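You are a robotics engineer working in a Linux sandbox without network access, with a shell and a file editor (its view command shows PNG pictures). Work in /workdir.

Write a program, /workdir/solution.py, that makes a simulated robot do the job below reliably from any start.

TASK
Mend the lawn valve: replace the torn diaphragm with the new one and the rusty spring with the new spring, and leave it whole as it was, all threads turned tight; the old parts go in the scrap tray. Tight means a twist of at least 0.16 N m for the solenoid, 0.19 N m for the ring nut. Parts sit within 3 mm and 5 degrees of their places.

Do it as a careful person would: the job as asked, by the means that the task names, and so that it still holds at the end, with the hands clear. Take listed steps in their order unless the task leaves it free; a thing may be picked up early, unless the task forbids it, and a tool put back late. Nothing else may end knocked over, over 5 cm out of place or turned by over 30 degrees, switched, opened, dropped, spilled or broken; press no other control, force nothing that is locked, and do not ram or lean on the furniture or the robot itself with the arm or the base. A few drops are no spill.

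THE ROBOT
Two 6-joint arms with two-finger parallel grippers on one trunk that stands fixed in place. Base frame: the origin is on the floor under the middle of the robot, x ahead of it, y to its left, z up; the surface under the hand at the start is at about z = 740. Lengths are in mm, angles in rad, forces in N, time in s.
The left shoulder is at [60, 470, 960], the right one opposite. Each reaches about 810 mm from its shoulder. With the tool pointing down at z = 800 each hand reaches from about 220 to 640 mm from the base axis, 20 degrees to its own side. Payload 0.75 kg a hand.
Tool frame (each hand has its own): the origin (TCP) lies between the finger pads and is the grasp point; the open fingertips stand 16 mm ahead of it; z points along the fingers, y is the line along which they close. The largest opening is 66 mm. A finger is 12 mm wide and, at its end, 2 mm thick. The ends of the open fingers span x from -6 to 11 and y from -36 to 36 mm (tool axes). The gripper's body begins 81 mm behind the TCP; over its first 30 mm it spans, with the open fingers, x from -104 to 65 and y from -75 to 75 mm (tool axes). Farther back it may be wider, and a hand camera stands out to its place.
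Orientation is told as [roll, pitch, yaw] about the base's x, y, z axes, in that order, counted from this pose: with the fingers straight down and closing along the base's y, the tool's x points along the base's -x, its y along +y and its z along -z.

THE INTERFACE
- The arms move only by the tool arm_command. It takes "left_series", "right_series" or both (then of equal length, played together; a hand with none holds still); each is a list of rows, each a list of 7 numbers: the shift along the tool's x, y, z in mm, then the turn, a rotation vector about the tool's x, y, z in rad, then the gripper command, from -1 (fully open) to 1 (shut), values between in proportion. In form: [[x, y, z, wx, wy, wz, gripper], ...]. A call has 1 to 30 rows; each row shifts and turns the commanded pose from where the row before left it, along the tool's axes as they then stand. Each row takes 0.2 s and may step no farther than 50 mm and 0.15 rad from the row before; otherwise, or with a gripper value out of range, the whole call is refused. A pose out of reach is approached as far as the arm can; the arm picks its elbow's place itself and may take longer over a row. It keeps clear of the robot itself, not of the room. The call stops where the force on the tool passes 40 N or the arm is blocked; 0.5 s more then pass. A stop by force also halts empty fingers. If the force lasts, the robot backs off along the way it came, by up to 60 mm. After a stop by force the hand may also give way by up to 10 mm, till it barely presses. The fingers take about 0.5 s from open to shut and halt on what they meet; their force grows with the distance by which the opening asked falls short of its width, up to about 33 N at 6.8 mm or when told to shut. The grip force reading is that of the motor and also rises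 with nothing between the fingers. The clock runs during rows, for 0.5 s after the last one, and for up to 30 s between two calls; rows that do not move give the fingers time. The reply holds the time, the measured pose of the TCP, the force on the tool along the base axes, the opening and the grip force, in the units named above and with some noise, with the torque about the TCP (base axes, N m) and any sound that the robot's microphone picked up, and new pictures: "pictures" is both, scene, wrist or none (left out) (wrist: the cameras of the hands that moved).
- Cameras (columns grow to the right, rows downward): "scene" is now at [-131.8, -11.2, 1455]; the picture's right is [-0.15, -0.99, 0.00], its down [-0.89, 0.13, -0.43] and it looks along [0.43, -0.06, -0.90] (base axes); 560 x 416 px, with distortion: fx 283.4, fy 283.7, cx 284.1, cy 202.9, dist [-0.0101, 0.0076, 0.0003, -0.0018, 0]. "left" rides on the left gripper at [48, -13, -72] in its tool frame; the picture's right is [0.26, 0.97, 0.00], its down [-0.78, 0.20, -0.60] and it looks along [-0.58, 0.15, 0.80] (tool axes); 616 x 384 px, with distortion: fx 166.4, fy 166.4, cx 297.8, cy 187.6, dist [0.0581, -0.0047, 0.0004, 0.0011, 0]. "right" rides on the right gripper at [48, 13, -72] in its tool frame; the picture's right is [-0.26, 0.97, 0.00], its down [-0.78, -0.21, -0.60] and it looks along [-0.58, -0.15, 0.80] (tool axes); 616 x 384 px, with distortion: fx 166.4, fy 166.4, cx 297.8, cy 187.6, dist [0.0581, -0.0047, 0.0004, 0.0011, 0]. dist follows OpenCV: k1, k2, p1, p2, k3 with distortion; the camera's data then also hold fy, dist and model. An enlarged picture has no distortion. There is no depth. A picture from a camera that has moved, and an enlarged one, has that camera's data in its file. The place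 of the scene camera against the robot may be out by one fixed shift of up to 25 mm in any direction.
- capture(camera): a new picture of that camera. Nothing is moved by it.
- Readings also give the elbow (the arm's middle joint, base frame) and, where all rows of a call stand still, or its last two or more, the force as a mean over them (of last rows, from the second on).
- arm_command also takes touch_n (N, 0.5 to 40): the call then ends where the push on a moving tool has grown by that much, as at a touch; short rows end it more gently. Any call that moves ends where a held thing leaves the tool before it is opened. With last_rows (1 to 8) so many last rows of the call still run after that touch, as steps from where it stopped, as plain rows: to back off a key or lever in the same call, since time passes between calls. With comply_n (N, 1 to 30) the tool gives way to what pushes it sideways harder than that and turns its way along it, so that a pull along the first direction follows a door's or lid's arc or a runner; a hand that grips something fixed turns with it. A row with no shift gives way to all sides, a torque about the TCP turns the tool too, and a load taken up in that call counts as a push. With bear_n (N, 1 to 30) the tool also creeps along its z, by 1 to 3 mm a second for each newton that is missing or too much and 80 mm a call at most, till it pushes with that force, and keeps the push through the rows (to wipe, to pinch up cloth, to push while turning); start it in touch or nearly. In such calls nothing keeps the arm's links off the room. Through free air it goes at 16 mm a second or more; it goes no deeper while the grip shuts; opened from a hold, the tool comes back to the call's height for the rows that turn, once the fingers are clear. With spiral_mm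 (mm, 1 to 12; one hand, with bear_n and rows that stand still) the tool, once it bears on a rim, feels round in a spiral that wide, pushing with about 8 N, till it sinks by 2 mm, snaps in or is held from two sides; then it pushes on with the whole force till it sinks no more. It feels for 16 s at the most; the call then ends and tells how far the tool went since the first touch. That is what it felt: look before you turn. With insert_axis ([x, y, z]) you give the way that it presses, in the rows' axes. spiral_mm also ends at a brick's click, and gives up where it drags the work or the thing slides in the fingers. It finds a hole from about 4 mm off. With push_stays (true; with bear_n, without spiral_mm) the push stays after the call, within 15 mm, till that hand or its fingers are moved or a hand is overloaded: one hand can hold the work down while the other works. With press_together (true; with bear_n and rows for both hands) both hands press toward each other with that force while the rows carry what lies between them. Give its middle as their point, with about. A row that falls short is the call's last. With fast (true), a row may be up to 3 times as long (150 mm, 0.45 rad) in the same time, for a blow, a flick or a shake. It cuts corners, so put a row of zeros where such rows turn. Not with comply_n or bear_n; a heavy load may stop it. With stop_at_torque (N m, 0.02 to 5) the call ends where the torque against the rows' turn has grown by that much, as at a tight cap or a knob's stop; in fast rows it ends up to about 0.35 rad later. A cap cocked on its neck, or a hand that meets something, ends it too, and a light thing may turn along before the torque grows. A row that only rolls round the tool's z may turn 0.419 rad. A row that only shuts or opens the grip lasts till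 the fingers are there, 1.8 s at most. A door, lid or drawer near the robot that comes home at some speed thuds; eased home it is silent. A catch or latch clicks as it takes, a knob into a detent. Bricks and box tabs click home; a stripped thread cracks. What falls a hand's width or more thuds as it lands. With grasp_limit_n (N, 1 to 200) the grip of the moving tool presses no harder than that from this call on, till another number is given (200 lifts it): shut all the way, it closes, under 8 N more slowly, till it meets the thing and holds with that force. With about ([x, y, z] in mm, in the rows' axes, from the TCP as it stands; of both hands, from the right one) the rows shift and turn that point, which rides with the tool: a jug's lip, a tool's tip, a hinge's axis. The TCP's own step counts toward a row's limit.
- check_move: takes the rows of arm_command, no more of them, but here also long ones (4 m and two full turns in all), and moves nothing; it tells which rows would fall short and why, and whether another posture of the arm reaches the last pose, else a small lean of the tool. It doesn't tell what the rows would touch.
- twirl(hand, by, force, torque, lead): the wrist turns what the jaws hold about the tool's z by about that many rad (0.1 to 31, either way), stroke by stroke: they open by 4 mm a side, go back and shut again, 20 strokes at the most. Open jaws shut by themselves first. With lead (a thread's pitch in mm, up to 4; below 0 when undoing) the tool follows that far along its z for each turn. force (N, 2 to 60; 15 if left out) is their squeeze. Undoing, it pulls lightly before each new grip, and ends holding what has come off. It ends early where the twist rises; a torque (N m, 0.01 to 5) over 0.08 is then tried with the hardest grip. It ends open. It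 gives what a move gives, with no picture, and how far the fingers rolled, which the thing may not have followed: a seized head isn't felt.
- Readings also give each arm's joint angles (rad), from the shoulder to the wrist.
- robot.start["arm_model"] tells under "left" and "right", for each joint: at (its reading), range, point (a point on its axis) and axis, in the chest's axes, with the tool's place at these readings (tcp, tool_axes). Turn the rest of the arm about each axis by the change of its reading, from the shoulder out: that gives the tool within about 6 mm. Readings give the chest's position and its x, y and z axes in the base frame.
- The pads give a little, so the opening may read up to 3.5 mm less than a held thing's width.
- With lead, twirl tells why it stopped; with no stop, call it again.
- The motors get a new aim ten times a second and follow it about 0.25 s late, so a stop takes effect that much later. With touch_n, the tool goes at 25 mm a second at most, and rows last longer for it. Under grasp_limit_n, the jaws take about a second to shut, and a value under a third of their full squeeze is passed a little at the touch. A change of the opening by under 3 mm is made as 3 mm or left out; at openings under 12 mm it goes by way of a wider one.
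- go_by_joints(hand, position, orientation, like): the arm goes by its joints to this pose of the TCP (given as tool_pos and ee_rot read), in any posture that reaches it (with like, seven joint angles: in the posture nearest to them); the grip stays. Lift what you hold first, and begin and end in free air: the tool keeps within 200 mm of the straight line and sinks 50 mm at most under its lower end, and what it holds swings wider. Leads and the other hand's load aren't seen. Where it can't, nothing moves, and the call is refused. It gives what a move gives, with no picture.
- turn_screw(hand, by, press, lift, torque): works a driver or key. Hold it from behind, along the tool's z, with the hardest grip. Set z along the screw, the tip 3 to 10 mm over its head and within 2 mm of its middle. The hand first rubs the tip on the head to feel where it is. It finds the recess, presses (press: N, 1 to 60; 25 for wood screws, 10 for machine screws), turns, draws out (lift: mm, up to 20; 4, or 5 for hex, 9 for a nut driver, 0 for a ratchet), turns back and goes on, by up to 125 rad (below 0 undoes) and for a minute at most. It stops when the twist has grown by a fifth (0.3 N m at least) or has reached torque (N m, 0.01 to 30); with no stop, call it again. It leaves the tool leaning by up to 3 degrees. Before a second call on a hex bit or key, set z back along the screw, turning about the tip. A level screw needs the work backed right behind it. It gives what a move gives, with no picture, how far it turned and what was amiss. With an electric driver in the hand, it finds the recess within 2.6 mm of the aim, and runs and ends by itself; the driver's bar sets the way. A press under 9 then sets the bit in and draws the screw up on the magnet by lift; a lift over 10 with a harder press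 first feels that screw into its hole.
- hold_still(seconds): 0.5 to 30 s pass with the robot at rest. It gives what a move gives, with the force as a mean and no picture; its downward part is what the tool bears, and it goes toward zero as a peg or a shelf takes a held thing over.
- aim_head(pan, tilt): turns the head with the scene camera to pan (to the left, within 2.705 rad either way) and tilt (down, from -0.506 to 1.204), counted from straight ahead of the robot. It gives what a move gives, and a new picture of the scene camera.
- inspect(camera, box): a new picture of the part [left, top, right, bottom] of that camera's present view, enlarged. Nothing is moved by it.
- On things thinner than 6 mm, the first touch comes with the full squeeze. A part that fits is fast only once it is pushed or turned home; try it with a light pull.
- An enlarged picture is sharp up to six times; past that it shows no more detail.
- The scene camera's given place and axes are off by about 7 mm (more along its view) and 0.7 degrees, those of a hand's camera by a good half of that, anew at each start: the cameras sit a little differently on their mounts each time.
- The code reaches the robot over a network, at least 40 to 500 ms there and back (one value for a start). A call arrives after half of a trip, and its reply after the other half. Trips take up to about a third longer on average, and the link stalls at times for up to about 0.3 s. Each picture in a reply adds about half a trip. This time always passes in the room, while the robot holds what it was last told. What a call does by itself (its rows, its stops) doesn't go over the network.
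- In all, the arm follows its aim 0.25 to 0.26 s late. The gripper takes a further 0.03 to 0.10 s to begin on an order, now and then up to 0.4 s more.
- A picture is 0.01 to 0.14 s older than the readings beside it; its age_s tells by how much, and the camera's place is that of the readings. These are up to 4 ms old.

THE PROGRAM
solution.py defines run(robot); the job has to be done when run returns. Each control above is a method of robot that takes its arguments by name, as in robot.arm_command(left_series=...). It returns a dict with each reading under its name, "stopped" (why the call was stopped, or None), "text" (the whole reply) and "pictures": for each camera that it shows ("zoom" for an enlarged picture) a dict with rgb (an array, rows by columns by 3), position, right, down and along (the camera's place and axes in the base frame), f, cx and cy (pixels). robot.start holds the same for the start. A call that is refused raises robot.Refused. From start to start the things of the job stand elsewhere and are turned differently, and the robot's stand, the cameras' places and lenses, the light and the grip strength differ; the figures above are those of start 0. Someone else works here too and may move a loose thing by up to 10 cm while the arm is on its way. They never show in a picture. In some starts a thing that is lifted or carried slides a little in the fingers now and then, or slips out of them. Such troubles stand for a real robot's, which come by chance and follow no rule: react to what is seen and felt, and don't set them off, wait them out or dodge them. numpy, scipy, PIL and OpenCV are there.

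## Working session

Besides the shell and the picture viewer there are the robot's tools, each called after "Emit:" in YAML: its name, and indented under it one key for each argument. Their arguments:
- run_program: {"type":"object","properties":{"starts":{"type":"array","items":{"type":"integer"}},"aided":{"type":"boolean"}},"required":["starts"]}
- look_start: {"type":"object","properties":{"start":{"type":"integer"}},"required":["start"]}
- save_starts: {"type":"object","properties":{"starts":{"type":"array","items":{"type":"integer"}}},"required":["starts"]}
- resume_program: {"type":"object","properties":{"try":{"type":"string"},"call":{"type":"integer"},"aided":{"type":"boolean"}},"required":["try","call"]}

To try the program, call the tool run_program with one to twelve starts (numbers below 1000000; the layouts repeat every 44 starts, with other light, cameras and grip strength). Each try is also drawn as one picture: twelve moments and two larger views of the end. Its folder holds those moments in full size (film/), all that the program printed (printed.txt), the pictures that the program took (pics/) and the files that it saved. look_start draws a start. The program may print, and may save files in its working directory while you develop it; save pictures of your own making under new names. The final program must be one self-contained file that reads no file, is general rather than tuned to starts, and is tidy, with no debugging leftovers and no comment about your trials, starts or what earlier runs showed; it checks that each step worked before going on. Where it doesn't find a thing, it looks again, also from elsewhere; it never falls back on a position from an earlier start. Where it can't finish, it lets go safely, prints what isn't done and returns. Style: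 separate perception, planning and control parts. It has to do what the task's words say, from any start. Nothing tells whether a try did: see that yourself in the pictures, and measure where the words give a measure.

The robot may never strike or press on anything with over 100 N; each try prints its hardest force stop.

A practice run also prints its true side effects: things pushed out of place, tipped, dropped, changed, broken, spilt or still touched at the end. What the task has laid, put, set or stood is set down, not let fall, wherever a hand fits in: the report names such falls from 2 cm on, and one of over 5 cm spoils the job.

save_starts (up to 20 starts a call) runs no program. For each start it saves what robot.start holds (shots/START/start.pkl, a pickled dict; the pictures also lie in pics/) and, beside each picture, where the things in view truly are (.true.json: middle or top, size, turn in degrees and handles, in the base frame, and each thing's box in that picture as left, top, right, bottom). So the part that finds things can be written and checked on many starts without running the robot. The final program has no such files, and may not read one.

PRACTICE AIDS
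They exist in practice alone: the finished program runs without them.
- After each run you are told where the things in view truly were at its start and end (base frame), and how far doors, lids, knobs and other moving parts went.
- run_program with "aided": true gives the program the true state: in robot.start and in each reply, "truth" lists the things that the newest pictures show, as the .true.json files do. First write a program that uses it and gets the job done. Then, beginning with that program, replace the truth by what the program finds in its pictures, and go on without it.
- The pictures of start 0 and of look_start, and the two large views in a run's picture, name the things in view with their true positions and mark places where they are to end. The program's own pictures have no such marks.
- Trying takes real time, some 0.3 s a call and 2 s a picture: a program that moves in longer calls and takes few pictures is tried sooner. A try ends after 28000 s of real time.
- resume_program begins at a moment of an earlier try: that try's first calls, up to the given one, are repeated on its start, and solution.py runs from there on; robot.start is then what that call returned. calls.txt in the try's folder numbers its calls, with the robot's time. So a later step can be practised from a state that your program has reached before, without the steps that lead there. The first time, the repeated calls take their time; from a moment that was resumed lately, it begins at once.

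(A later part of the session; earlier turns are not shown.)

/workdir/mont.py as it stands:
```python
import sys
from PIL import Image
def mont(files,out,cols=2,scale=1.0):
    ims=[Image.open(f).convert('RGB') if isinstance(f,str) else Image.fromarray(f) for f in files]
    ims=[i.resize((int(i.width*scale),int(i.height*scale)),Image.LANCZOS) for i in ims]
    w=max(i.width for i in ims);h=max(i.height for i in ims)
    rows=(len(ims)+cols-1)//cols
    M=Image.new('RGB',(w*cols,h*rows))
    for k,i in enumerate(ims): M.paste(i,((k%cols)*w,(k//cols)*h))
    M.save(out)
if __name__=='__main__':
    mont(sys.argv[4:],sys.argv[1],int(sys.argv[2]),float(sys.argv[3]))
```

```bash
cd /workdir && cat src/d_find.py && cat src/c_shapes.py
```

```text
# ======================================================================== perception: finding things

class Chart:
    """A grid over the part of the bench that the arms can get at, onto which pictures are laid flat."""

    def __init__(self, level, cell):
        self.cell = cell
        x, y = np.meshgrid(np.arange(120, 760, cell), np.arange(-760, 760, cell), indexing='ij')
        self.points = np.stack([x, y, np.full(x.shape, level)], -1).astype(float)

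    def seen(self, view):
        return view.sees(self.points) & (view.pixels_per_mm(self.points) > 0.2)

    def lay(self, view, tint, unseen=0.0):
        seen = self.seen(view)
        layer = np.full(seen.shape, unseen, np.float32)
        if seen.any():
            layer[seen] = view.sample(view.project(self.points[seen]), tint(view.smooth).astype(np.float32))
        return layer

    def cells(self, places):
        index = np.round((places[:, :2] - self.points[0, 0, :2]) / self.cell).astype(int)
        return tuple(index.clip(0, np.array(self.points.shape[:2]) - 1).T)

    def distance_from(self, mask):
        return cv2.distanceTransform((~mask).astype(np.uint8), cv2.DIST_L2, 5) * self.cell

    def offsets(self, reach):
        steps = np.arange(-int(reach / self.cell), int(reach / self.cell) + 1) * self.cell
        return np.meshgrid(steps, steps, indexing='ij')

    @staticmethod
    def stands_out(layer, inside, around):
        kernel = inside / inside.sum() - around / around.sum()
        return cv2.filter2D(layer, -1, kernel.astype(np.float32), borderType=cv2.BORDER_REPLICATE)

    def peaks(self, score, least, spacing):
        """Cells of the score's local maxima, best first."""
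        cells = np.argwhere((score >= cv2.dilate(score, disc(spacing / self.cell))) & (score > least))
        return sorted(map(tuple, cells), key=lambda cell: -score[cell])


def white_balance(views, place):
    """The gains that take a camera's colour cast out of its pictures, from how they show the bench round a place."""
    points = place + np.array([radius * heading(a) for radius in range(110, 231, 15) for a in np.arange(72) * np.pi / 36])
    colours = np.vstack([view.sample(view.project(points), view.raw)[view.sees(points)] for view in views])
    colours = colours[(colours.max(1) < 250) & (colours.min(1) > 60)]
    if len(colours) < 200:
        return np.ones(3)
    warmth = colours[:, 0] / colours[:, 2]
    wood = colours[warmth >= np.median(warmth)]
    gains = WOOD / np.median(wood / wood.mean(1, keepdims=True), 0)
    return gains / gains.min()


def oblongs(view, tint, size, level):
    """Likely poses of a flat oblong of this half length, half width and height, best first."""
    chart = Chart(level + size[2], 4.0)
    layer = chart.lay(view, tint, unseen=0.4)
    x, y = chart.offsets(norm(size[:2]) + 45)
    yaws, scores = np.arange(24) * np.pi / 24, []
    for c, s in zip(np.cos(yaws), np.sin(yaws)):
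        outside = np.maximum(np.abs(c * x + s * y) - size[0], np.abs(c * y - s * x) - size[1])
        scores.append(chart.stands_out(layer, outside < 0, (outside > 4) & (outside < 30)))
    return [Pose(at_height(chart.points[cell], level), turn(UP * yaws[np.argmax([s[cell] for s in scores])]))
            for cell in chart.peaks(np.max(scores, 0), 0.3, 50)]


def patches(views, part, level):
    """Places on a level where a patch of the part's colour and size stands out, best first."""
    chart = Chart(level + min(part.height / 2, 12), 2.0)
    radius = np.hypot(*chart.offsets(part.patch + 22))
    score = np.max([chart.stands_out(chart.lay(view, part.tint, 0.3), radius < 0.85 * part.patch, radius > part.patch + 8)
                    for view in views], 0)
    return [at_height(chart.points[cell], level) for cell in chart.peaks(score, 0.15, part.patch + 8)]


def best_of(fits):
    return max(fits, key=lambda found: found.share)


def fit_fingers(view, tool, width):
    """The tool's pose as its own camera sees it, which may sit a centimetre off its place on the mount."""
    shape = finger_shape(width)
    starts = [slide(view, shape, tool.shifted(view.camera.axis * depth), 12) for depth in (0, -7, 7, -14, 14)]
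    return best_of(fit([view], shape, start, (5, 3, 2, 1, 0.6), 5.0, 0.007, 0.007) for start in starts)


def borne_out(view, found, *pieces):
    """A fit, with its share cut down where one of these pieces of its shape is out of sight or does not agree."""
    least = min(fit([view], piece, found.pose, (2.5,), 1e-3, 1e-5, 1e-5).share for piece in pieces)
    return found._replace(share=min(found.share, 1.4 * least))


def fit_freely(view, shape, start):
    """Fit a shape of the valve on the hues, then on the plain picture, whose edges are truer where they show."""
    found = fit([view.hues()], shape, start, (9, 5, 3, 2), 20, 0.1, 0.1)
    return found._replace(pose=fit([view], shape, found.pose, (0.8, 0.5), 20, 0.1, 0.1).pose)


def fit_whole_valve(view, guess):
    """The pose of the closed valve, from a camera whose own pose is but roughly known."""
    fits, hues = [], view.hues()
    for start in (guess, slide(hues, plate_shape, guess, 35)):
        plate = fit([hues], plate_shape, start, (12, 6, 3), 20, 0.03, 0.1).pose
        cap = slide(hues, cap_shape, plate, 35).at(UP * VALVE_HEIGHT)
        found = fit_freely(view, whole_valve_shape, Pose(plate.p, swing(plate.axis, cap - plate.p) @ plate.R))
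        fits.append(borne_out(hues, found, plate_sides, plate_ends, cap_shape))
    return best_of(fits)


def fit_plate(view, guess, reach):
    """Where the valve stands on its known level; the plate may look a little too large or small for that."""
    def levelled(pose):
        sight = pose.p - view.camera.p
        return Pose(view.camera.p + sight * (guess.p - view.camera.p)[2] / sight[2], pose.R)

    view = view.hues()
    start, windows = levelled(slide(view, plate_shape, guess, reach)), (max(reach / 2, 4), 4, 3, 2)
    strict, loose = (fit([view], plate_shape, start, windows, (20, 20, play), 1e-4, 0.2) for play in (0.01, 1.0))
    found = loose if loose.share > strict.share + 0.1 else strict
    return borne_out(view, found, plate_sides, plate_ends)._replace(pose=levelled(found.pose))


def middle_of(part, pose):
    return pose.at(UP * part.height / 2)


def lowest(part, pose):
    return min(pose.p[2], pose.at(UP * part.height)[2]) - part.radius * np.sin(pose.tilt)


def grounded(view, part, pose, level):
    """A pose seen in one picture, moved along the line of sight till the part rests on the bench or on a board."""
    sight, height = pose.p - view.camera.p, lowest(part, pose) - level
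    return pose.shifted(sight * (np.clip(height, 0, 9) - height) / sight[2])


def suited(views, part, pose, in_valve=False):
    """The pictures and the shape by which a part shows best; the new spring mirrors whatever is round it."""
    if part is NEW_SPRING:
        views = [(view.glints if in_valve else view.wires)(middle_of(part, pose)) for view in views]
    return views, STEMS.get(part, part.shape) if in_valve else part.shape


def coil_likeness(view, middle):
    """Near 1 where a bright coil lies clear on wood, near 0 on other things."""
    inside, around, wires = view.around(middle, 3, 7), view.around(middle, 20, 26), view.wires(middle)
    return (wires.sample(inside).mean() - wires.sample(around).mean()) / 255 * warm(view.sample(around)).mean()


def fit_part(views, part, guess, reach, in_valve=False):
    """The pose of a part that lies within reach of a guess: as guessed, upright, or in any way that it can lie."""
    (views, shape), middle = suited(views, part, guess, in_valve), middle_of(part, guess)
    others = [tipped(tilt, toward) for tilt in part.tilts for toward in np.arange(7) * 2 * np.pi / 7]
    best = Fit(guess, 0.0, 0)
    for attitude in [guess.R] + [np.eye(3)] * (guess.tilt > 0.05) + others:
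        laid = Pose(middle - attitude[:, 2] * part.height / 2, attitude)
        starts = [slide(views[0], shape, laid, reach)] + ([triangulate(views, shape, laid, reach)] if views[1:] else [])
        found = best_of(fit(views, shape, start, (4, 2, 1.2, 0.8), 6.0, 0.15) for start in starts)
        if found.pose.tilt < 0.1:
            found = fit(views, shape, Pose(middle_of(part, found.pose) - UP * part.height / 2), (1.5, 0.8), 6.0, 0.01)
        if found.count >= 25 and found.share > best.share + (0.06 if best.pose.tilt < 0.1 else 0):
            best = found
        if best.share > 0.85:
            break
    return best


def has_look(view, part, pose, close=False):
    """Whether what has been fitted has the part's colour, or the new spring's wires."""
    middle = middle_of(part, pose)
    if part is NEW_SPRING and close:
        return view.wires(middle).sample(view.around(middle, 7, 9)).mean() > 0.7 * 255
    if part is NEW_SPRING:
        return coil_likeness(view, middle) > 0.45
    pixels = view.project(pose.at(ring_edge(*part.mark, ANY).points))
    return view.sample(pixels, part.tint(view.smooth).astype(np.float32)).mean() > 0.3


def is_convincing(view, part, found):
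    """The new spring's outline is vague but its wires are telling; the torn diaphragm's colour tells least."""
    share, count = {NEW_SPRING: (0.35, 50), OLD_DIAPHRAGM: (0.67, 70)}.get(part, (0.6, 0))
    return found.share > share and found.count >= count and has_look(view, part, found.pose)


def fit_in_valve(views, part, guess):
    """The pose of a part that is upright in the valve at about this place, or else lies awry on it."""
    shown, shape = suited(views, part, guess, True)
    lean = 0.1 if part in SPRINGS else 0.01
    found = best_of(fit(shown, shape, guess.shifted(UP * rise), (4, 2, 1.2, 0.8), 4.0, lean) for rise in (0, 5))
    return found if found.share > 0.6 else best_of([found, fit_part(views, part, guess.shifted(UP * 6), 16, True)])


def is_seated(part, pose, seat):
    miss = middle_of(part, pose) - middle_of(part, seat)
    return norm(miss[:2]) < 2.7 and -3.5 < miss[2] < 1.3 and pose.tilt < 0.2


def fit_held(view, part, held, width):
    """A held part's pose in the tool's axes; the fingers keep it midway between them.

    One picture hardly tells a spring's depth and lean, so these are left as they were unless it is seen to have slid."""
    (view,), shape = suited([view.in_axes_of(view.tool)], part, held)
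    shape = squashed(shape, (width + 0.9) / STEM_WIDTH) if part in DIAPHRAGMS else shape
    give = 0.25 if part in SPRINGS else 1.0
    found = fit([view], shape, held, (2.5, 1.5, 0.8), (1.5, 0.3, give), (0.01, 0.04 * give))
    if found.share < 0.7:
        for lean in (0, -0.2, 0.2):
            start = held @ Pose(UP * part.pinch, turn([0, lean, 0])) @ Pose(-UP * part.pinch)
            other = fit([view], shape, slide(view, shape, start, 10), (4, 2, 1.2, 0.8), (4, 1, 4), (0.02, 0.2))
            pinch = other.pose.at(UP * part.pinch)
            sight = unit(pinch - view.camera.p)
            plausible = abs(pinch[1]) < 1.5 and (pinch - held.at(UP * part.pinch)) @ sight > -10 * give
            if plausible and other.share > max(found.share + 0.15, 0.62):
                found = other
    return found


# ======================================================================== perception: what the things look like
# Each shape maps the eye's place, in the thing's own axes (origin: middle of its foot, z up), to the edges it shows.

FINGER_MIDDLE = 2.6      # the fingertips' middle along the tool's x
FINGER_END = 16.0
OPEN = 66.0


def finger_shape(width):
    def shape(eye):
        pieces = []
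        for s in (-1, 1):
            def at(x, y, back):
                return [FINGER_MIDDLE + x, s * (width / 2 + y), FINGER_END - back]
            pieces += [line_edge(at(-4.6, -0.1, 0), at(4.0, -0.1, 0), [0, -0.3 * s, 1], DARK, 12),
                       line_edge(at(-5.44, 0.0, 1), at(-13.24, 2.19, 24), [-1, 0, 0], DARK, 14),
                       line_edge(at(5.22, 2.57, 2), at(9.82, 12.14, 24), [0.3, s, 0], DARK, 14)]
        return joined(pieces, eye)
    return shape


def finger_hulls(width, margin=0.8):
    hulls = []
    for s in (-1, 1):
        normals = unit([[0, 0, 1], [0, -s, -0.095], [0, s, 0.45], [1, 0, 0.26], [-1, 0, 0.34], [0, 0, -1]])
        points = np.array([[0, 0, 0], [0, s * width / 2, 0], [0, s * (width / 2 + 1.7), 0],
                           [5, 0, 0], [-5.1, 0, 0], [0, 0, -100]]) + [FINGER_MIDDLE, 0, FINGER_END]
        hulls.append(Hull(normals, (normals * points).sum(1) + margin))
    return hulls


PLATE = np.array([100.0, 55.0, 8.0])     # half length, half width, thickness
TRAY = np.array([75.0, 55.0, 28.0])
TRAY_FLOOR = 4.0
VALVE_HEIGHT = 137.0
PIPE_HULL = block([-102, -17, 0], [102, 17, 48])
BODY_HULLS = [drum(27, 0, 70), PIPE_HULL]
TOP_HULLS = [drum(31, 58, 80), drum(20, 78, 101), drum(14.5, 97, 133)]


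def plate_edges(eye, which):
    ends = np.array([[1, 1, 0], [-1, 1, 0], [-1, -1, 0], [1, -1, 0]]) * PLATE
    pieces = []
    for a, b in zip(ends[which], np.roll(ends, -1, 0)[which]):
        outward = unit(a + b)
        level = UP * (0 if outward @ (eye - a) > 0 else PLATE[2])
        pieces.append(line_edge(a + level, b + level, outward, NOT_WOOD, int(norm(a - b) / 5)))
    return joined(pieces, eye, BODY_HULLS + TOP_HULLS)


plate_shape, plate_sides, plate_ends = (partial(plate_edges, which=which) for which in ([0, 1, 2, 3], [0, 2], [1, 3]))


def cap_shape(eye):
    """The solenoid's red cap, in the axes of the valve."""
    return joined(drum_edges(8.4, VALVE_HEIGHT - 3, VALVE_HEIGHT, RED, eye, 36), eye)


def whole_valve_shape(eye):
    return joined([plate_shape(eye), cap_shape(eye)], eye)


def stem_shape(cue):
    return lambda eye: joined(drum_edges(7.1, 4, 17.5, cue, eye, 36), eye, [drum(22, 0, 2.5)])


def diaphragm_shape(brim_cue, stem_cue):
    def shape(eye):
        brim = joined(drum_edges(22, 0.5, 2.5, brim_cue, eye, 64), eye, [drum(8, 4, 19)])
        return joined([brim, stem_shape(stem_cue)(eye)], eye)
    return shape


def spring_shape(cue):
    return lambda eye: joined(drum_edges(9.6, 0.8, 22.2, cue, eye), eye)


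def bonnet_shape(eye):
    """What shows of the bonnet and its solenoid while the ring nut rides on it."""
    dome = joined([ring_edge(19.75, 26, GREEN, 72)], eye, [drum(14.5, 38, 69)])
    neck = ring_edge(13.5, 39.5, -np.array(GREEN), 48, eye, 1)
    return joined([dome, neck] + drum_edges(8.4, 70, 73, RED, eye, 36), eye)


def squashed(shape, factor):
    def narrower(eye):
        edges = shape(eye / [1, factor, 1])
        return edges._replace(points=edges.points * [1, factor, 1], tangents=edges.tangents * [1, factor, 1])
    return narrower


WOOD = np.array([200.0, 177.0, 130.0])     # the bench's colour under white light


def shares(rgb):
    """The red, green and blue share of each pixel's light."""
    return np.moveaxis(rgb / (rgb.sum(-1, keepdims=True) + 30), -1, 0)


def blue(rgb):
    r, g, b = shares(rgb)
    return ramp(b - np.maximum(r, g), 0.05, 0.15)


def green(rgb):
    r, g, b = shares(rgb)
    return ramp(g - np.maximum(r, b), 0.03, 0.09)


def red(rgb):
    r, g, b = shares(rgb)
    return ramp(r - g - 1.5 * np.abs(g - b), 0.04, 0.1)


def rust(rgb):
    r, g, b = shares(rgb)
    redness = r - g - np.abs(g - b)
    return ramp(redness, 0.03, 0.08) * ramp(redness, 0.25, 0.18)


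def warm(rgb):
    r, _, b = shares(rgb)
    return ramp(r - b, 0.03, 0.07)


def faded(rgb):
    """A warm grey that is darker than wood."""
    r, _, b = shares(rgb)
    light = rgb.mean(-1) / max(np.percentile(rgb.mean(-1), 85), 1)
    return ramp(r - b, 0.01, 0.035) * ramp(r - b, 0.16, 0.125) * ramp(light, 0.95, 0.75)


def grey(rgb):
    """Much less warm than the wood in the picture, and not merely blown out."""
    r, _, b = shares(rgb)
    wood = max(np.percentile(r - b, 80), 0.05)
    return ramp(r - b, 0.75 * wood, 0.45 * wood) * ramp(rgb.max(-1), 250, 235)


def wood_hue(rgb):
    """From 0 for yellow to 1 for red, where the colour is one that wood has; else nan."""
    r, g, b = shares(rgb)
    hue = (r - g) / np.maximum(r - b, 0.01)
    return np.where((r - b > 0.06) & (hue > 0.05) & (hue < 0.7) & (rgb.sum(-1) > 150), hue, np.nan)


# tint: picks out its colour, which it has within patch mm of its axis and on the ring (radius, height) that mark gives;
# pinch: the height at which it is gripped; width: what the grip then reads; opening, force: of the fingers for it;
# seat, entry: its foot's height in the valve, and where it first meets the valve; tilts: how else than upright it can lie.
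Part = namedtuple('Part', 'name shape tint patch mark radius height pinch width opening force seat entry tilts')

NUT = Part('ring nut', None, grey, 30, None, 30, 20, 9, 58.3, OPEN, 30, 60, 101, ())
BONNET = Part('bonnet', bonnet_shape, green, 20, (17, 26), 30, 73, 45, 26.6, 48, 30, 64, 74, ())
OLD_SPRING = Part('rusty spring', spring_shape(ANY), rust, 10, (8.5, 21), 9.6, 23, 13, 18.9, 36, 24, 64, 79, (np.pi / 2,))
NEW_SPRING = OLD_SPRING._replace(name='new spring', shape=spring_shape(LIGHT), tint=grey)
OLD_DIAPHRAGM = Part('torn diaphragm', diaphragm_shape(NOT_WOOD, ANY), faded, 22, (17, 2.5), 22, 19, 12.5, 11.3, 28, 12,
                     60, 70, (0.35,))
NEW_DIAPHRAGM = OLD_DIAPHRAGM._replace(name='new diaphragm', shape=diaphragm_shape(DARK, BLUE), tint=blue, patch=8, mark=(3, 19))
SPRINGS = (OLD_SPRING, NEW_SPRING)
DIAPHRAGMS = (OLD_DIAPHRAGM, NEW_DIAPHRAGM)
SPARES = (NEW_DIAPHRAGM, NEW_SPRING)
SCRAP = (OLD_DIAPHRAGM, OLD_SPRING)
STEMS = {OLD_DIAPHRAGM: stem_shape(ANY), NEW_DIAPHRAGM: stem_shape(BLUE)}     # all that shows of them in the valve
STEM_WIDTH = 14.2
NUT_PITCH = 3.0
NUT_THREAD = 19.7      # how far the nut turns from the start of its thread to its seat


def hulls_of(part, pose):
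    drums = [(30, -4, 20), (20, 0, 39), (14.5, 0, 73)] if part is BONNET else [(part.radius, 0, part.height)]
    return [drum(*size).placed(pose) for size in drums]
```

```bash
cd /workdir && cat src/a_geometry.py && cat dev/r2.py && cat build.sh
```

```text
"""Mend a lawn valve: swap its diaphragm and spring, close it tight, scrap the old parts."""
import copy
from collections import namedtuple
from contextlib import suppress
from functools import partial

import cv2
import numpy as np
from scipy.spatial.transform import Rotation

# ======================================================================== geometry
# Lengths are in mm, angles in rad.

UP = np.array([0.0, 0.0, 1.0])
TOOL_DOWN = np.diag([-1.0, 1.0, -1.0])


def turn(vector):
    return Rotation.from_rotvec(vector).as_matrix()


def turn_vector(matrix):
    return Rotation.from_matrix(matrix).as_rotvec()


def unit(v):
    v = np.asarray(v, float)
    return v / np.maximum(np.linalg.norm(v, axis=-1, keepdims=True), 1e-12)


def norm(v):
    return float(np.linalg.norm(v))


def angle_between(a, b):
    return float(np.arccos(np.clip(unit(a) @ unit(b), -1, 1)))


def swing(a, b):
    """The smallest rotation that takes direction a to direction b."""
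    return turn(unit(np.cross(a, b)) * angle_between(a, b))


def wrap(angle, period=2 * np.pi):
    return (angle + period / 2) % period - period / 2


def heading(angle):
    return np.array([np.cos(angle), np.sin(angle), 0.0])


def pointing_down(yaw):
    return turn(UP * yaw) @ TOOL_DOWN


def ramp(value, start, end):
    return np.clip((value - start) / (end - start), 0, 1)


def corners(middle, half):
    return middle + np.array([[x, y, z] for x in (-1, 1) for y in (-1, 1) for z in (-1, 1)]) * half


def at_height(place, z):
    return np.array([place[0], place[1], z], float)


def apart(a, b):
    """Distance on the level."""
    return np.linalg.norm((np.asarray(a) - b)[..., :2], axis=-1)


def tipped(tilt, toward):
    """Axes whose z leans toward a heading and whose y stays level."""
    return turn(UP * toward) @ turn([0, tilt, 0])


class Pose:
    """A place p with axes R (columns)."""

    def __init__(self, p, R=None):
        self.p = np.array(p, float)
        self.R = np.eye(3) if R is None else np.array(R, float)

    def __matmul__(self, other):
        return Pose(self.at(other.p), self.R @ other.R)

    def at(self, points):
        return np.asarray(points, float) @ self.R.T + self.p

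    def local(self, points):
        return (np.asarray(points, float) - self.p) @ self.R

    def inverse(self):
        return Pose(-self.p @ self.R, self.R.T)

    def shifted(self, by):
        return Pose(self.p + by, self.R)

    @property
    def axis(self):
        return self.R[:, 2]

    @property
    def yaw(self):
        return float(np.arctan2(self.R[1, 0], self.R[0, 0]))

    @property
    def tilt(self):
        return angle_between(self.axis, UP)


def rolled(angle):
    return Pose(np.zeros(3), turn(UP * angle))


def upright(pose):
    return Pose(pose.p, turn(UP * pose.yaw))
_NUD=[]
_nudge=Hand.nudge
def _n2(self,change,least=0.0015,step=30.0):
    import sys
    rec=dict(n=DBG.n,side=self.side,q0=self.joints(),aim0=self.aim.copy(),way0=self.way.copy(),change=np.array(change),by=sys._getframe(1).f_code.co_name,hold=bool(self.hold),opening=self.opening)
    try: _nudge(self,change,least,step)
    finally:
        rec.update(q1=self.joints(),aim1=self.aim.copy(),way1=self.way.copy(),F=self.reading('contact_force')); _NUD.append(rec)
        if len(_NUD)%20==0: _pk.dump(_NUD,open('nudges.pkl','wb'))
Hand.nudge=_n2
_see=Job.see_through
def _s2(self,step,*a):
    k=[i for i,(n,s,*b) in enumerate(self.steps()) if s==step and tuple(b)==a][0]
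    say('#### step',k,self.steps()[k][0]); _see(self,step,*a); snapshot(self,k+1)
Job.see_through=_s2
def run(robot):
    job=DBG.job=fresh(robot)
    try: not_done=job.do_all()
    except Exception: say(_tb.format_exc()[-900:]); print('CRASH',_tb.format_exc()[-300:]); return
    finally: _pk.dump(_NUD,open('nudges.pkl','wb'))
    say('not done',not_done); print('not done',not_done)
#!/bin/bash
cd /workdir; cat src/*.py dev/dbg.py "$@" > solution.py; python3 -m py_compile solution.py
```

```bash
cd /workdir && cat src/e_control.py
```

```text
# ======================================================================== control: one arm with its hand and camera

DECK_EDGE = 185.0
DECK = block([-400, -720, 0], [DECK_EDGE, 720, 830])     # the robot's own body
PAD = np.array([2.0, 0.0, 11.0])                         # the point of the tool that a grip is centred on
Hold = namedtuple('Hold', 'part pose')             # a part in the fingers, with its pose in the tool's axes


class Trouble(Exception):
    """A step did not work."""


class Lost(Trouble):
    """A part cannot be found anywhere."""


class Slip(Trouble):
    """A part has left the fingers with the tool in this pose."""

    def __init__(self, part, tool):
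        super().__init__(f'the {part.name} slipped out of the fingers')
        self.part, self.tool = part, tool


class Chain:
    """Kinematics of one arm as its motors read it: waist, shoulder, elbow, forearm, wrist pitch, wrist roll.

    The arms are mirror images; sense makes their joints count alike."""
    JOINTS = [0, 1, 3, 4, 5, 6]

    def __init__(self, model, chest):
        mirror = np.sign(model['axis'][0][2])
        self.sense = np.array([mirror, 1, 1, mirror, 1, -mirror])
        self.zero = self.angles(model['at'])
        self.limits = np.sort(np.array(model['range'])[self.JOINTS] * self.sense[:, None])
        self.points = chest.at(np.array(model['point'])[self.JOINTS])
        self.axes = unit(np.array(model['axis'])[self.JOINTS] * self.sense[:, None]) @ chest.R.T
        u, _, v = np.linalg.svd(np.array(model['tool_axes']).T)
        self.tool = chest @ Pose(model['tcp'], u @ v)
        self.shoulder = self.points[1]
        self.span = norm(self.points[2] - self.shoulder) + norm(self.points[4] - self.points[2])
        self.hand = norm(self.tool.p - self.points[4])

    def angles(self, readings):
        return np.array(readings)[self.JOINTS] * self.sense

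    def forward(self, q):
        """The tool's pose and the joints' axes and points."""
        link, axes, points = Pose(np.zeros(3)), [], []
        for axis, point, rotation in zip(self.axes, self.points, turn(self.axes * (q - self.zero)[:, None])):
            axes.append(link.R @ axis)
            points.append(link.at(point))
            link = link @ Pose(point - rotation @ point, rotation)
        return link @ self.tool, np.array(axes), np.array(points)

    def jacobian(self, q):
        tool, axes, points = self.forward(q)
        return np.hstack([np.cross(axes, tool.p - points), axes]).T

    def solve(self, goal, q, pose_at=None):
        """The joint angles near q that bring the tool (or what pose_at makes of the angles) to the goal."""
        scale = np.array([1, 1, 1, 200, 200, 200.0])
        for _ in range(50):
            pose = pose_at(q) if pose_at else self.forward(q)[0]
            miss = np.r_[goal.p - pose.p, turn_vector(goal.R @ pose.R.T)] * scale
            slope = self.jacobian(q) * scale[:, None]
            step = np.linalg.solve(slope.T @ slope + 4 * np.eye(6), slope.T @ miss)
            q = q + step * min(1.0, 0.3 / max(np.abs(step).max(), 1e-9))
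            q[2] = max(q[2], 0.22)
            if np.abs(step).max() < 2e-5:
                break
        return q


class Link:
    """The robot, with its latest readings."""

    def __init__(self, robot):
        self.robot, self.readings = robot, robot.start

    def call(self, name, **arguments):
        reply = getattr(self.robot, name)(**arguments)
        if 'left_tool_pos' in reply:
            self.readings = reply
        return reply


class Head:
    """The scene camera; shift is the error of its place, and gains undo its colour cast."""

    def __init__(self, link):
        self.link, self.shift, self.gains = link, np.zeros(3), np.ones(3)
        self.picture = link.readings['pictures']['scene']

    def view_of(self, picture):
        view = View(picture, camera_pose(picture).shifted(self.shift), self.gains)
        view.blockers = [DECK]
        return view

    def aim(self, pan, tilt):
        self.picture = self.link.call('aim_head', pan=pan, tilt=tilt)['pictures']['scene']
        return self.view_of(self.picture)

    def look(self, points, margin=2):
        box = box_around(self.view_of(self.picture), points, margin)
        return self.view_of(self.link.call('inspect', camera='scene', box=box)['pictures']['zoom'])


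class Hand:
    """Poses given to and by a Hand are its readings, corrected by what its camera has seen."""
    # How far a joint's aim has to turn back before the joint follows, and how far it may lead the joint.
    SLACK = np.array([0.006, 0.022, 0.009, 0.005, 0.006, 0.009])
    LEAD = np.array([[-0.018, -0.06, -0.04, -0.03, -0.025, -0.025], [0.018, 0.022, 0.04, 0.03, 0.025, 0.025]])
    SPARE_REACH = 20.0     # nearer than this to its full stretch the arm cannot be steered finely
    ROLL_END = 2.75        # of the wrist's strokes

    def __init__(self, link, side):
        self.link, self.side = link, side
        start = link.readings
        self.chain = Chain(start['arm_model'][side], Pose(start['chest position'], np.array(start['chest axes']).T))
        self.raw_camera = start['pictures'][side]
        s = 1 if side == 'left' else -1
        self.nominal_mount = camera_pose({
            'position': [48.3, -12.8 * s, -72.4], 'right': [0.256 * s, 0.9667, 0],
            'down': [-0.7757, 0.2055 * s, -0.5968], 'along': [-0.5768, 0.1528 * s, 0.8024]})
        self.mount = self.nominal_mount
        self.camera_bias = self.read().p - (camera_pose(self.raw_camera) @ self.mount.inverse()).p
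        self.twist = np.zeros(2)       # error of the read orientation about the forearm and the wrist's pitch axis
        self.shift = np.zeros(3)       # error of the read place
        self.gains = np.ones(3)        # these undo the camera's colour cast
        self.opening = OPEN
        self.hold = None
        self.resync()

    # ---- state

    def reading(self, name):
        return self.link.readings[f'{self.side}_{name}']

    def read(self):
        return Pose(self.reading('tool_pos'), Rotation.from_euler('xyz', self.reading('ee_rot')).as_matrix() @ TOOL_DOWN)

    @property
    def width(self):
        return float(self.reading('gripper_width'))

    @property
    def pressed(self):
        """Whether something bears the tool up with more than the joints' friction would show."""
        return self.reading('contact_force')[2] > 19

    def joints(self, read=None):
        return self.chain.solve(read or self.read(), self.chain.angles(self.reading('joint angles')))

    def pose_at(self, q):
        tool, axes, _ = self.chain.forward(q)
        return Pose(tool.p + self.shift, turn(self.twist @ axes[3:5]) @ tool.R)

    def pose(self):
        return self.pose_at(self.joints())

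    def resync(self):
        """Start afresh from where the arm is, after the robot has set its aim by itself."""
        self.aim, self.way = self.joints(), np.zeros(6)

    def rebase(self):
        """In free air, tell the robot the aim outright, since the sum of the rows drifts away from it."""
        self.resync()
        pose, like = self.chain.forward(self.aim)[0], np.zeros(7)
        like[Chain.JOINTS] = self.aim * self.chain.sense
        try:
            self.link.call('go_by_joints', hand=self.side, position=pose.p.tolist(), like=like.tolist(),
                           orientation=Rotation.from_matrix(pose.R @ TOOL_DOWN).as_euler('xyz').tolist())
        except self.link.robot.Refused:
            pass

    def level_by(self, axis):
        """Correct the read orientation so that a direction, seen in a thing that stands upright, points up."""
        axes = self.chain.forward(self.joints())[1][3:5]
        self.twist = self.twist + np.linalg.solve(axes[:, :2].T, turn_vector(swing(axis, UP))[:2])

    # ---- reach

    @property
    def shoulder(self):
        return self.chain.shoulder + self.shift

    def bearing(self, place):
        return float(np.arctan2(*(np.asarray(place) - self.shoulder)[1::-1]))

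    def down(self, place, roll=0.0):
        """The tool pointing down at a place, the camera toward the shoulder unless rolled."""
        return Pose(place, pointing_down(self.bearing(place) + roll))

    def spare_reach(self, pose):
        outward = heading(self.bearing(pose.p))
        error = turn(self.twist @ [outward, np.cross(UP, outward)])
        return self.chain.span - norm(pose.p - self.chain.hand * error.T @ pose.axis - self.shoulder) - self.SPARE_REACH

    def within_reach(self, pose, point=PAD):
        """The pose, leaned outward about a point of the tool as little as the arm's length demands."""
        pivot, across = pose.at(point), np.cross(heading(self.bearing(pose.p)), UP)
        for lean in np.arange(0, 1.0, 0.005):
            rotation = turn(across * lean)
            leaned = Pose(pivot + rotation @ (pose.p - pivot), rotation @ pose.R)
            if self.spare_reach(leaned) > 0:
                return leaned
        raise Trouble(f'the {self.side} hand cannot reach {np.round(pose.p)}')

    def joints_for(self, pose):
        q = self.joints()
        q[0] += wrap(self.bearing(pose.p) - self.bearing(self.pose_at(q).p))
        q = self.chain.solve(pose, q, self.pose_at)
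        q[5] = wrap(q[5])
        return np.clip(q, self.chain.limits[:, 0] + 0.02, self.chain.limits[:, 1] - 0.02)

    def can_take(self, *poses):
        """Whether the arm gets through these poses in an easy posture, clear of the robot's own body."""
        rows, last = [], self.aim
        for pose in map(self.within_reach, poses):
            q = self.joints_for(pose)
            if norm(self.pose_at(q).p - pose.p) > 2 or abs(q[3]) > 1.4 or q[4] < 0.2 or abs(q[5]) > self.ROLL_END + 0.2:
                return False
            rows, last = rows + self.rows_between(last, q, 150, 0.9), q
        return 'every row is in reach' in self.link.call('check_move', **{f'{self.side}_series': rows[:30]})

    # ---- moving

    def send(self, rows, may_stop=False, give=55, **options):
        for first in range(0, len(rows), 30):
            stopped = self.link.call('arm_command', **{f'{self.side}_series': rows[first:first + 30]}, **options)['stopped']
            if first + 30 >= len(rows) and norm(self.chain.forward(self.aim)[0].p - self.read().p) > give:
                stopped = stopped or 'it fell short'
            if stopped:
                self.resync()
            if self.hold and self.width < self.hold.part.width - 5:
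                part, self.hold = self.hold.part, None
                raise Slip(part, self.pose())
            if stopped and not may_stop:
                raise Trouble(f'the {self.side} arm was stopped: {stopped}')
            if stopped:
                return False
        return True

    def row(self, shift=(0, 0, 0), rotation=(0, 0, 0)):
        return [float(v) for v in (*shift, *rotation, np.clip(1 - 2 * self.opening / OPEN, -1, 1))]

    def rows_between(self, first, second, step, turn_step):
        """Rows along the straight line between the poses at two sets of joint angles."""
        start, end = self.chain.forward(first)[0], self.chain.forward(second)[0]
        turned = max(norm(turn_vector(start.R.T @ end.R)), 1.2 * abs(second[5] - first[5]), np.abs(second - first).max())
        count = int(max(norm(end.p - start.p) / step, turned / turn_step)) + 1
        rows, last = [], start
        for part in np.arange(1, count + 1) / count:
            pose = Pose(start.p + part * (end.p - start.p), self.chain.forward(first + part * (second - first))[0].R)
            rows.append(self.row(last.local(pose.p), turn_vector(last.R.T @ pose.R)))
            last = pose
        return rows

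    def rows_to(self, aim, step=30.0):
        rows, self.aim = self.rows_between(self.aim, aim, step, min(0.12, step / 150)), aim
        return rows

    def nudge(self, change, least=0.0015, step=30.0):
        """Turn the joints by so much from where they are, taking up each one's slack."""
        q, moving = self.joints(), np.abs(change) > least
        way = np.where(moving, np.sign(change), self.way)
        aim = q + np.clip(self.aim - q + (way - self.way) * self.SLACK / 2, *self.LEAD) + change * moving
        aim[2] = max(aim[2], 0.26)
        self.way = way
        self.send(self.rows_to(aim, step))

    def move(self, pose, step=30.0):
        self.nudge(self.joints_for(self.within_reach(pose)) - self.joints(), step=step)

    def roll(self, by, rate=0.4, **options):
        """Turn the tool about its own z, with the last joint alone."""
        count = int(abs(by) / rate) + 1
        self.aim = self.aim - [0, 0, 0, 0, 0, by]
        return self.send([self.row(rotation=(0, 0, by / count))] * count, **options)

    def roll_to(self, angle):
        self.roll(self.aim[5] - angle)

    def twist_to(self, torque, step, count):
        """Turn what the fingers grip by so many fine steps at most, till it is this tight; tells whether it is."""
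        for _ in range(count):
            self.roll(step)
            if -self.pose().axis @ self.reading('moment') > torque:
                return True
        return False

    def screw_home(self, torque, step, end=-ROLL_END):
        """Turn what the fingers grip slowly till it is this tight or the wrist is at the end; tells whether it is tight."""
        while not self.twist_to(torque, step, 8):
            if self.aim[5] < end + 0.05:
                return False
            self.roll(min(1.45, self.aim[5] - end), 0.05, may_stop=True, stop_at_torque=0.15)
        return True

    def trim(self, miss, point):
        """Shift a point of the tool a little on the level with the wrist, whose joints stick least."""
        q = self.joints()
        _, axes, points = self.chain.forward(q)
        slope = np.cross(axes[3:5], self.pose_at(q).at(point) - self.shift - points[3:5])[:, :2].T
        self.nudge(np.r_[0, 0, 0, np.linalg.solve(slope, miss[:2]), 0], 0.0012, 10)

    def settle(self, pose, across=0.7, along=1.5, point=PAD):
        """Bring a point of the tool to where it is in this pose, within these bounds on the level and in height."""
        pose = self.within_reach(pose, point)
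        goal, wanted = self.joints_for(pose), pose.at(point)
        for attempt in range(18):
            now, ease = self.pose(), max(1.0, attempt / 7)
            miss = (wanted - now.at(point)) / ease
            placed = abs(miss[2]) < along and angle_between(pose.axis, now.axis) < 0.025 * ease
            if placed and norm(miss[:2]) < across:
                return
            if self.pressed:
                raise Trouble(f'something is in the way of the {self.side} hand')
            if placed and norm(miss[:2]) < 4:
                self.trim(miss * ease, point)
            else:
                self.nudge(goal - self.joints(), 0.003, 12)
        raise Trouble(f'the {self.side} hand did not get within {np.round(wanted - self.pose().at(point), 1)} mm of its place')

    def lower(self, pose, point, steer=0.0):
        """Let a point of the tool down in short steps to where it is in this pose, or till something bears it.

        The wrist keeps it finely over that place for the first steer mm. Returns how far above it the point has stayed."""
        wanted, start, owed = pose.at(point), self.pose().at(point)[2], 0.0
        free_lead = self.aim - self.joints()
        for _ in range(40):
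            before = self.pose().at(point)
            if before[2] - wanted[2] < 0.7 or owed > 6.5 or self.pressed:
                break
            if start - before[2] < steer and owed < 3 and apart(before, wanted) > 0.9:
                self.trim(wanted - before, point)
            here, step = self.pose(), min(3.0, before[2] - wanted[2] + 1)
            aside = (wanted - here.at(point)) * [1, 1, 0]
            aside = unit(aside) * np.clip(norm(aside) - 0.8, 0, 2.5)
            if owed < 1.5:
                free_lead = self.aim - self.joints()
            self.nudge(self.joints_for(self.within_reach(here.shifted(aside - UP * step), point)) - self.joints(), 0.0005, 10)
            owed = max(0.0, 0.8 * owed + step - (here.at(point) - self.pose().at(point))[2])
        if owed > 3 or self.pressed:
            self.send(self.rows_to(self.joints() + free_lead, 10))
        return self.pose().at(point)[2] - wanted[2]

    def draw(self, by, point):
        """Slide what the fingers grip along the bench, however far the soft arm gives before it follows; then slacken."""
        start, lead = self.pose(), self.aim - self.joints()
        for pulled in np.arange(5, norm(by) + 70, 5):
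            if (self.pose().at(point) - start.at(point)) @ unit(by) > norm(by) - 3:
                break
            self.send(self.rows_to(self.joints_for(start.shifted(unit(by) * pulled)) + lead, 10), give=90)
        moved = start.shifted((self.pose().at(point) - start.at(point)) * [1, 1, 0])
        self.send(self.rows_to(self.joints_for(moved) + lead, 10))

    def grip(self, opening, force=None):
        """Move the fingers, with each joint's aim taken back to the middle of its slack, where it does not creep."""
        aim, self.way = self.aim - self.way * self.SLACK / 2, np.zeros(6)
        rows = self.rows_to(aim)
        self.opening = opening
        self.send(rows + [self.row()] * 2, **({'grasp_limit_n': force} if force else {}))
        return self.width

    # ---- seeing

    def look(self, points=None, margin=2):
        """A picture from the hand's camera: all it sees, or an enlargement of the part that holds these points."""
        if points is None:
            picture = self.link.call('capture', camera=self.side)['pictures'][self.side]
        else:
            box = box_around(View(self.raw_camera, self.pose() @ self.mount), points, margin)
            picture = self.link.call('inspect', camera=self.side, box=box)['pictures']['zoom']
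        view = View(picture, gains=self.gains)
        view.joints = self.joints((view.camera @ self.nominal_mount.inverse()).shifted(self.camera_bias))
        return self.place_view(view)

    def look_about(self):
        for angle in (0, 2.1, -2.1):
            self.roll_to(angle)
            yield self.look()

    def place_view(self, view):
        """Set where one of its pictures was taken from, by all that the hand knows of its errors now."""
        view.tool = self.pose_at(view.joints)
        view.camera = view.tool @ self.mount
        view.blockers = [hull.placed(view.tool) for hull in finger_hulls(self.width)] + [DECK]
        return view

    def calibrate(self):
        """Find how the camera sits on its mount from where it sees the fingertips."""
        view = self.look(self.pose().at(finger_shape(self.width)(None).points), margin=18)
        view.blockers = []
        found = fit_fingers(view, view.tool, self.width)
        if found.share > 0.85:
            self.mount = found.pose.inverse() @ view.camera
        return found.share > 0.85

    def sight_in(self, seen, true):
        """Turn the camera about the fingertips so that what it saw at one point of the tool's axes lies at another."""
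        tips = UP * FINGER_END
        rotation = swing(seen - tips, true - tips)
        self.mount = Pose(tips - rotation @ tips, rotation) @ self.mount


def box_around(view, points, margin):
    """The part of a picture that holds the points, no smaller than what can be enlarged sharply."""
    pixels = view.project(points).reshape(-1, 2).clip(0, view.size - 1)
    low, high = pixels.min(0) - margin, pixels.max(0) + margin
    half = np.minimum(np.maximum((high - low) / 2, view.size / 12), view.size / 2)
    middle = ((low + high) / 2).clip(half, view.size - half)
    return [int(round(v)) for v in (*(middle - half), *(middle + half))]
```

```bash
cd /workdir && sed -n '/^def fit(/,/^def slide/p' src/b_fit.py | head -80; time python3 dev/o426.py; cat dev/r4.py; cat dev/sub.py
```

```text
def fit(views, shape, pose, windows, shift=10.0, lean=0.1, spin=1e-4):
    """Fit a shape's pose to the edges in some pictures, searching within each of the windows (mm) in turn.

    shift, lean and spin tell how well the given pose is known. The share is that of edge points which agree."""
    prior = 1 / np.r_[np.broadcast_to(shift, 3), np.broadcast_to(lean, 2), spin]
    first, state = pose, np.zeros(6)

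    def moved(s):
        return Pose(first.p + s[:3], first.R @ turn(s[3:]))

    def misses(s):
        at = moved(s).at
        return np.concatenate([((view.project(at(points)) - found) * normals).sum(1) for view, points, found, normals in sights])

    share, count = 0.0, 0
    for window in windows:
        sights, measures = [], []
        for view in views:
            points, pixels, normals, cues = trace(view, shape, moved(state))
            if len(points) >= 8:
                scale = view.pixels_per_mm(moved(state).at(points))
                reach = (window * scale).clip(2.5, 60)
                offset, strength = find_edges(view, pixels, normals, cues, reach)
                sights.append((view, points, pixels + offset[:, None] * normals, normals))
                measures.append([scale, reach, (strength / 12).clip(0, 1) * (strength > 3)])
        if not sights:
            return Fit(moved(state), 0.0, 0)
        scale, reach, trust = np.hstack(measures)
        for spread in (1.0, 0.6, 0.35, 0.2, 0.2):
            miss = misses(state)
            slope = np.stack([(misses(state + d) - miss) / d.sum() for d in np.diag([0.01] * 3 + [1e-4] * 3)], 1)
            weight = trust / (1 + (miss / np.maximum(spread * reach, 0.7)) ** 2) ** 2
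            normal = slope.T @ (slope * weight[:, None]) + np.diag(prior ** 2)
            state = state - np.linalg.solve(normal, slope.T @ (weight * miss) + prior ** 2 * state)
        agree = (np.abs(misses(state)) < np.maximum(1.2, max(0.5, 0.65 * window) * scale)) & (trust > 0)
        share, count = float(agree.mean()), len(agree)
    return Fit(moved(state), share, count)
438 mid [374.3 487.8 751. ] az 6 el -4 share 0.78
445 mid [377.8 489.1 746.4] az 8 el -10 share 0.68 shift 5.9 angle 0.10 tool [413.9 491.2 787. ] tilt [-4.4 42.5]
461 mid [377.3 486.3 759.1] az 179 el 8 share 0.69
468 mid [378.7 488.9 748. ] az 4 el -2 share 0.70 shift 11.5 angle 0.12 tool [416.  484.8 791.9] tilt [-0.2 45.4]
474 mid [377.8 488.9 746.5] az 7 el -9 share 0.66 shift 1.8 angle 0.13 tool [416.5 491.3 787. ] tilt [-2.7 40. ]
480 mid [378.6 488.8 749.7] az 7 el 0 share 0.56 shift 3.3 angle 0.16 tool [389.3 490.4 799.5] tilt [-1.1  8.3]
487 mid [377.4 488.8 746.1] az 5 el -8 share 0.66 shift 3.7 angle 0.15 tool [410.2 492.5 784.3] tilt [-4.8 38.5]
493 mid [378.6 488.5 749.7] az 7 el -1 share 0.59 shift 3.8 angle 0.13 tool [389.  491.  799.8] tilt [-0.6  7.5]
499 mid [377.9 488.9 746.9] az 8 el -9 share 0.64 shift 3.0 angle 0.14 tool [411.8 490.6 783.5] tilt [-5.3 39.4]
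505 mid [378.7 488.6 749.7] az 7 el -1 share 0.60 shift 2.9 angle 0.13 tool [390.4 490.6 801.1] tilt [-1.2  8. ]
def run(robot):
    job=restore(robot,'062_start426',5); b=job.bench; DBG.job=job
    b.inside=[NEW_DIAPHRAGM]; b.places.pop(NEW_DIAPHRAGM,None); b.places[OLD_DIAPHRAGM]=Pose([361,-250,744.]); b.undone=NUT_THREAD
    b.places[BONNET]=Pose([304,167,b.places[BONNET].p[2]])
    job.out=[job.hands[0]]; job.hands[0].opening=NEW_DIAPHRAGM.opening
    for h in job.hands: h.resync()
    job.hands[0].rebase()
    play(job,7,7)
def sub(f,a,b,n=1):
    s=open(f).read(); assert a in s,(f,a); open(f,'w').write(s.replace(a,b,n))
def between(f,a,b,new):
    s=open(f).read(); i=s.index(a); j=s.index(b,i) if b else len(s); open(f,'w').write(s[:i]+new+s[j:])
A,B,C,D,E,F,G=['/workdir/src/'+n for n in ('a_geometry.py','b_fit.py','c_shapes.py','d_find.py','e_control.py','f_plan.py','g_job.py')]
DBGF='/workdir/dev/dbg.py'
real	0m5.970s
user	0m5.994s
sys	0m0.095s
```

```bash
cd /workdir && R=runs/061_start426 && ls $R/pics | sed -n '1,400p' | awk -F_ '$1>=436 && $1<=482' | grep png | tr '\n' ' '; python3 mont.py view/m426.png 3 0.6 $R/pics/438_zoom.png $R/pics/445_zoom.png $R/pics/447_zoom.png $R/pics/461_zoom.png $R/pics/468_zoom.png $R/pics/480_zoom.png; sed -n '440,462p' $R/calls.txt | cut -c1-220; cat $R/printed.txt | tail -8
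```

```text
437_left.png 438_zoom.png 445_zoom.png 447_zoom.png 460_left.png 461_zoom.png 468_zoom.png 470_zoom.png 474_zoom.png 476_zoom.png 480_zoom.png 482_zoom.png 440 503.4 s check_move
441 507.4 s arm_command
442 507.5 s inspect
443 509.2 s arm_command
444 509.3 s inspect
445 510.3 s check_move
446 510.4 s check_move
447 514.5 s arm_command
448 514.6 s inspect
449 516.3 s arm_command
450 516.4 s inspect
451 517.4 s check_move
452 517.5 s check_move
453 521.4 s arm_command
454 521.5 s inspect
455 523.2 s arm_command
456 523.3 s inspect
457 524.4 s check_move
458 524.5 s check_move
459 528.3 s arm_command
460 528.5 s inspect
461 530.1 s arm_command
462 530.3 s inspect
Trying again: something is in the way of the left hand.
Not done: put in the new spring (it does not come to an end); put the bonnet back; screw the ring nut tight; turn the solenoid tight; check the closed valve.
```

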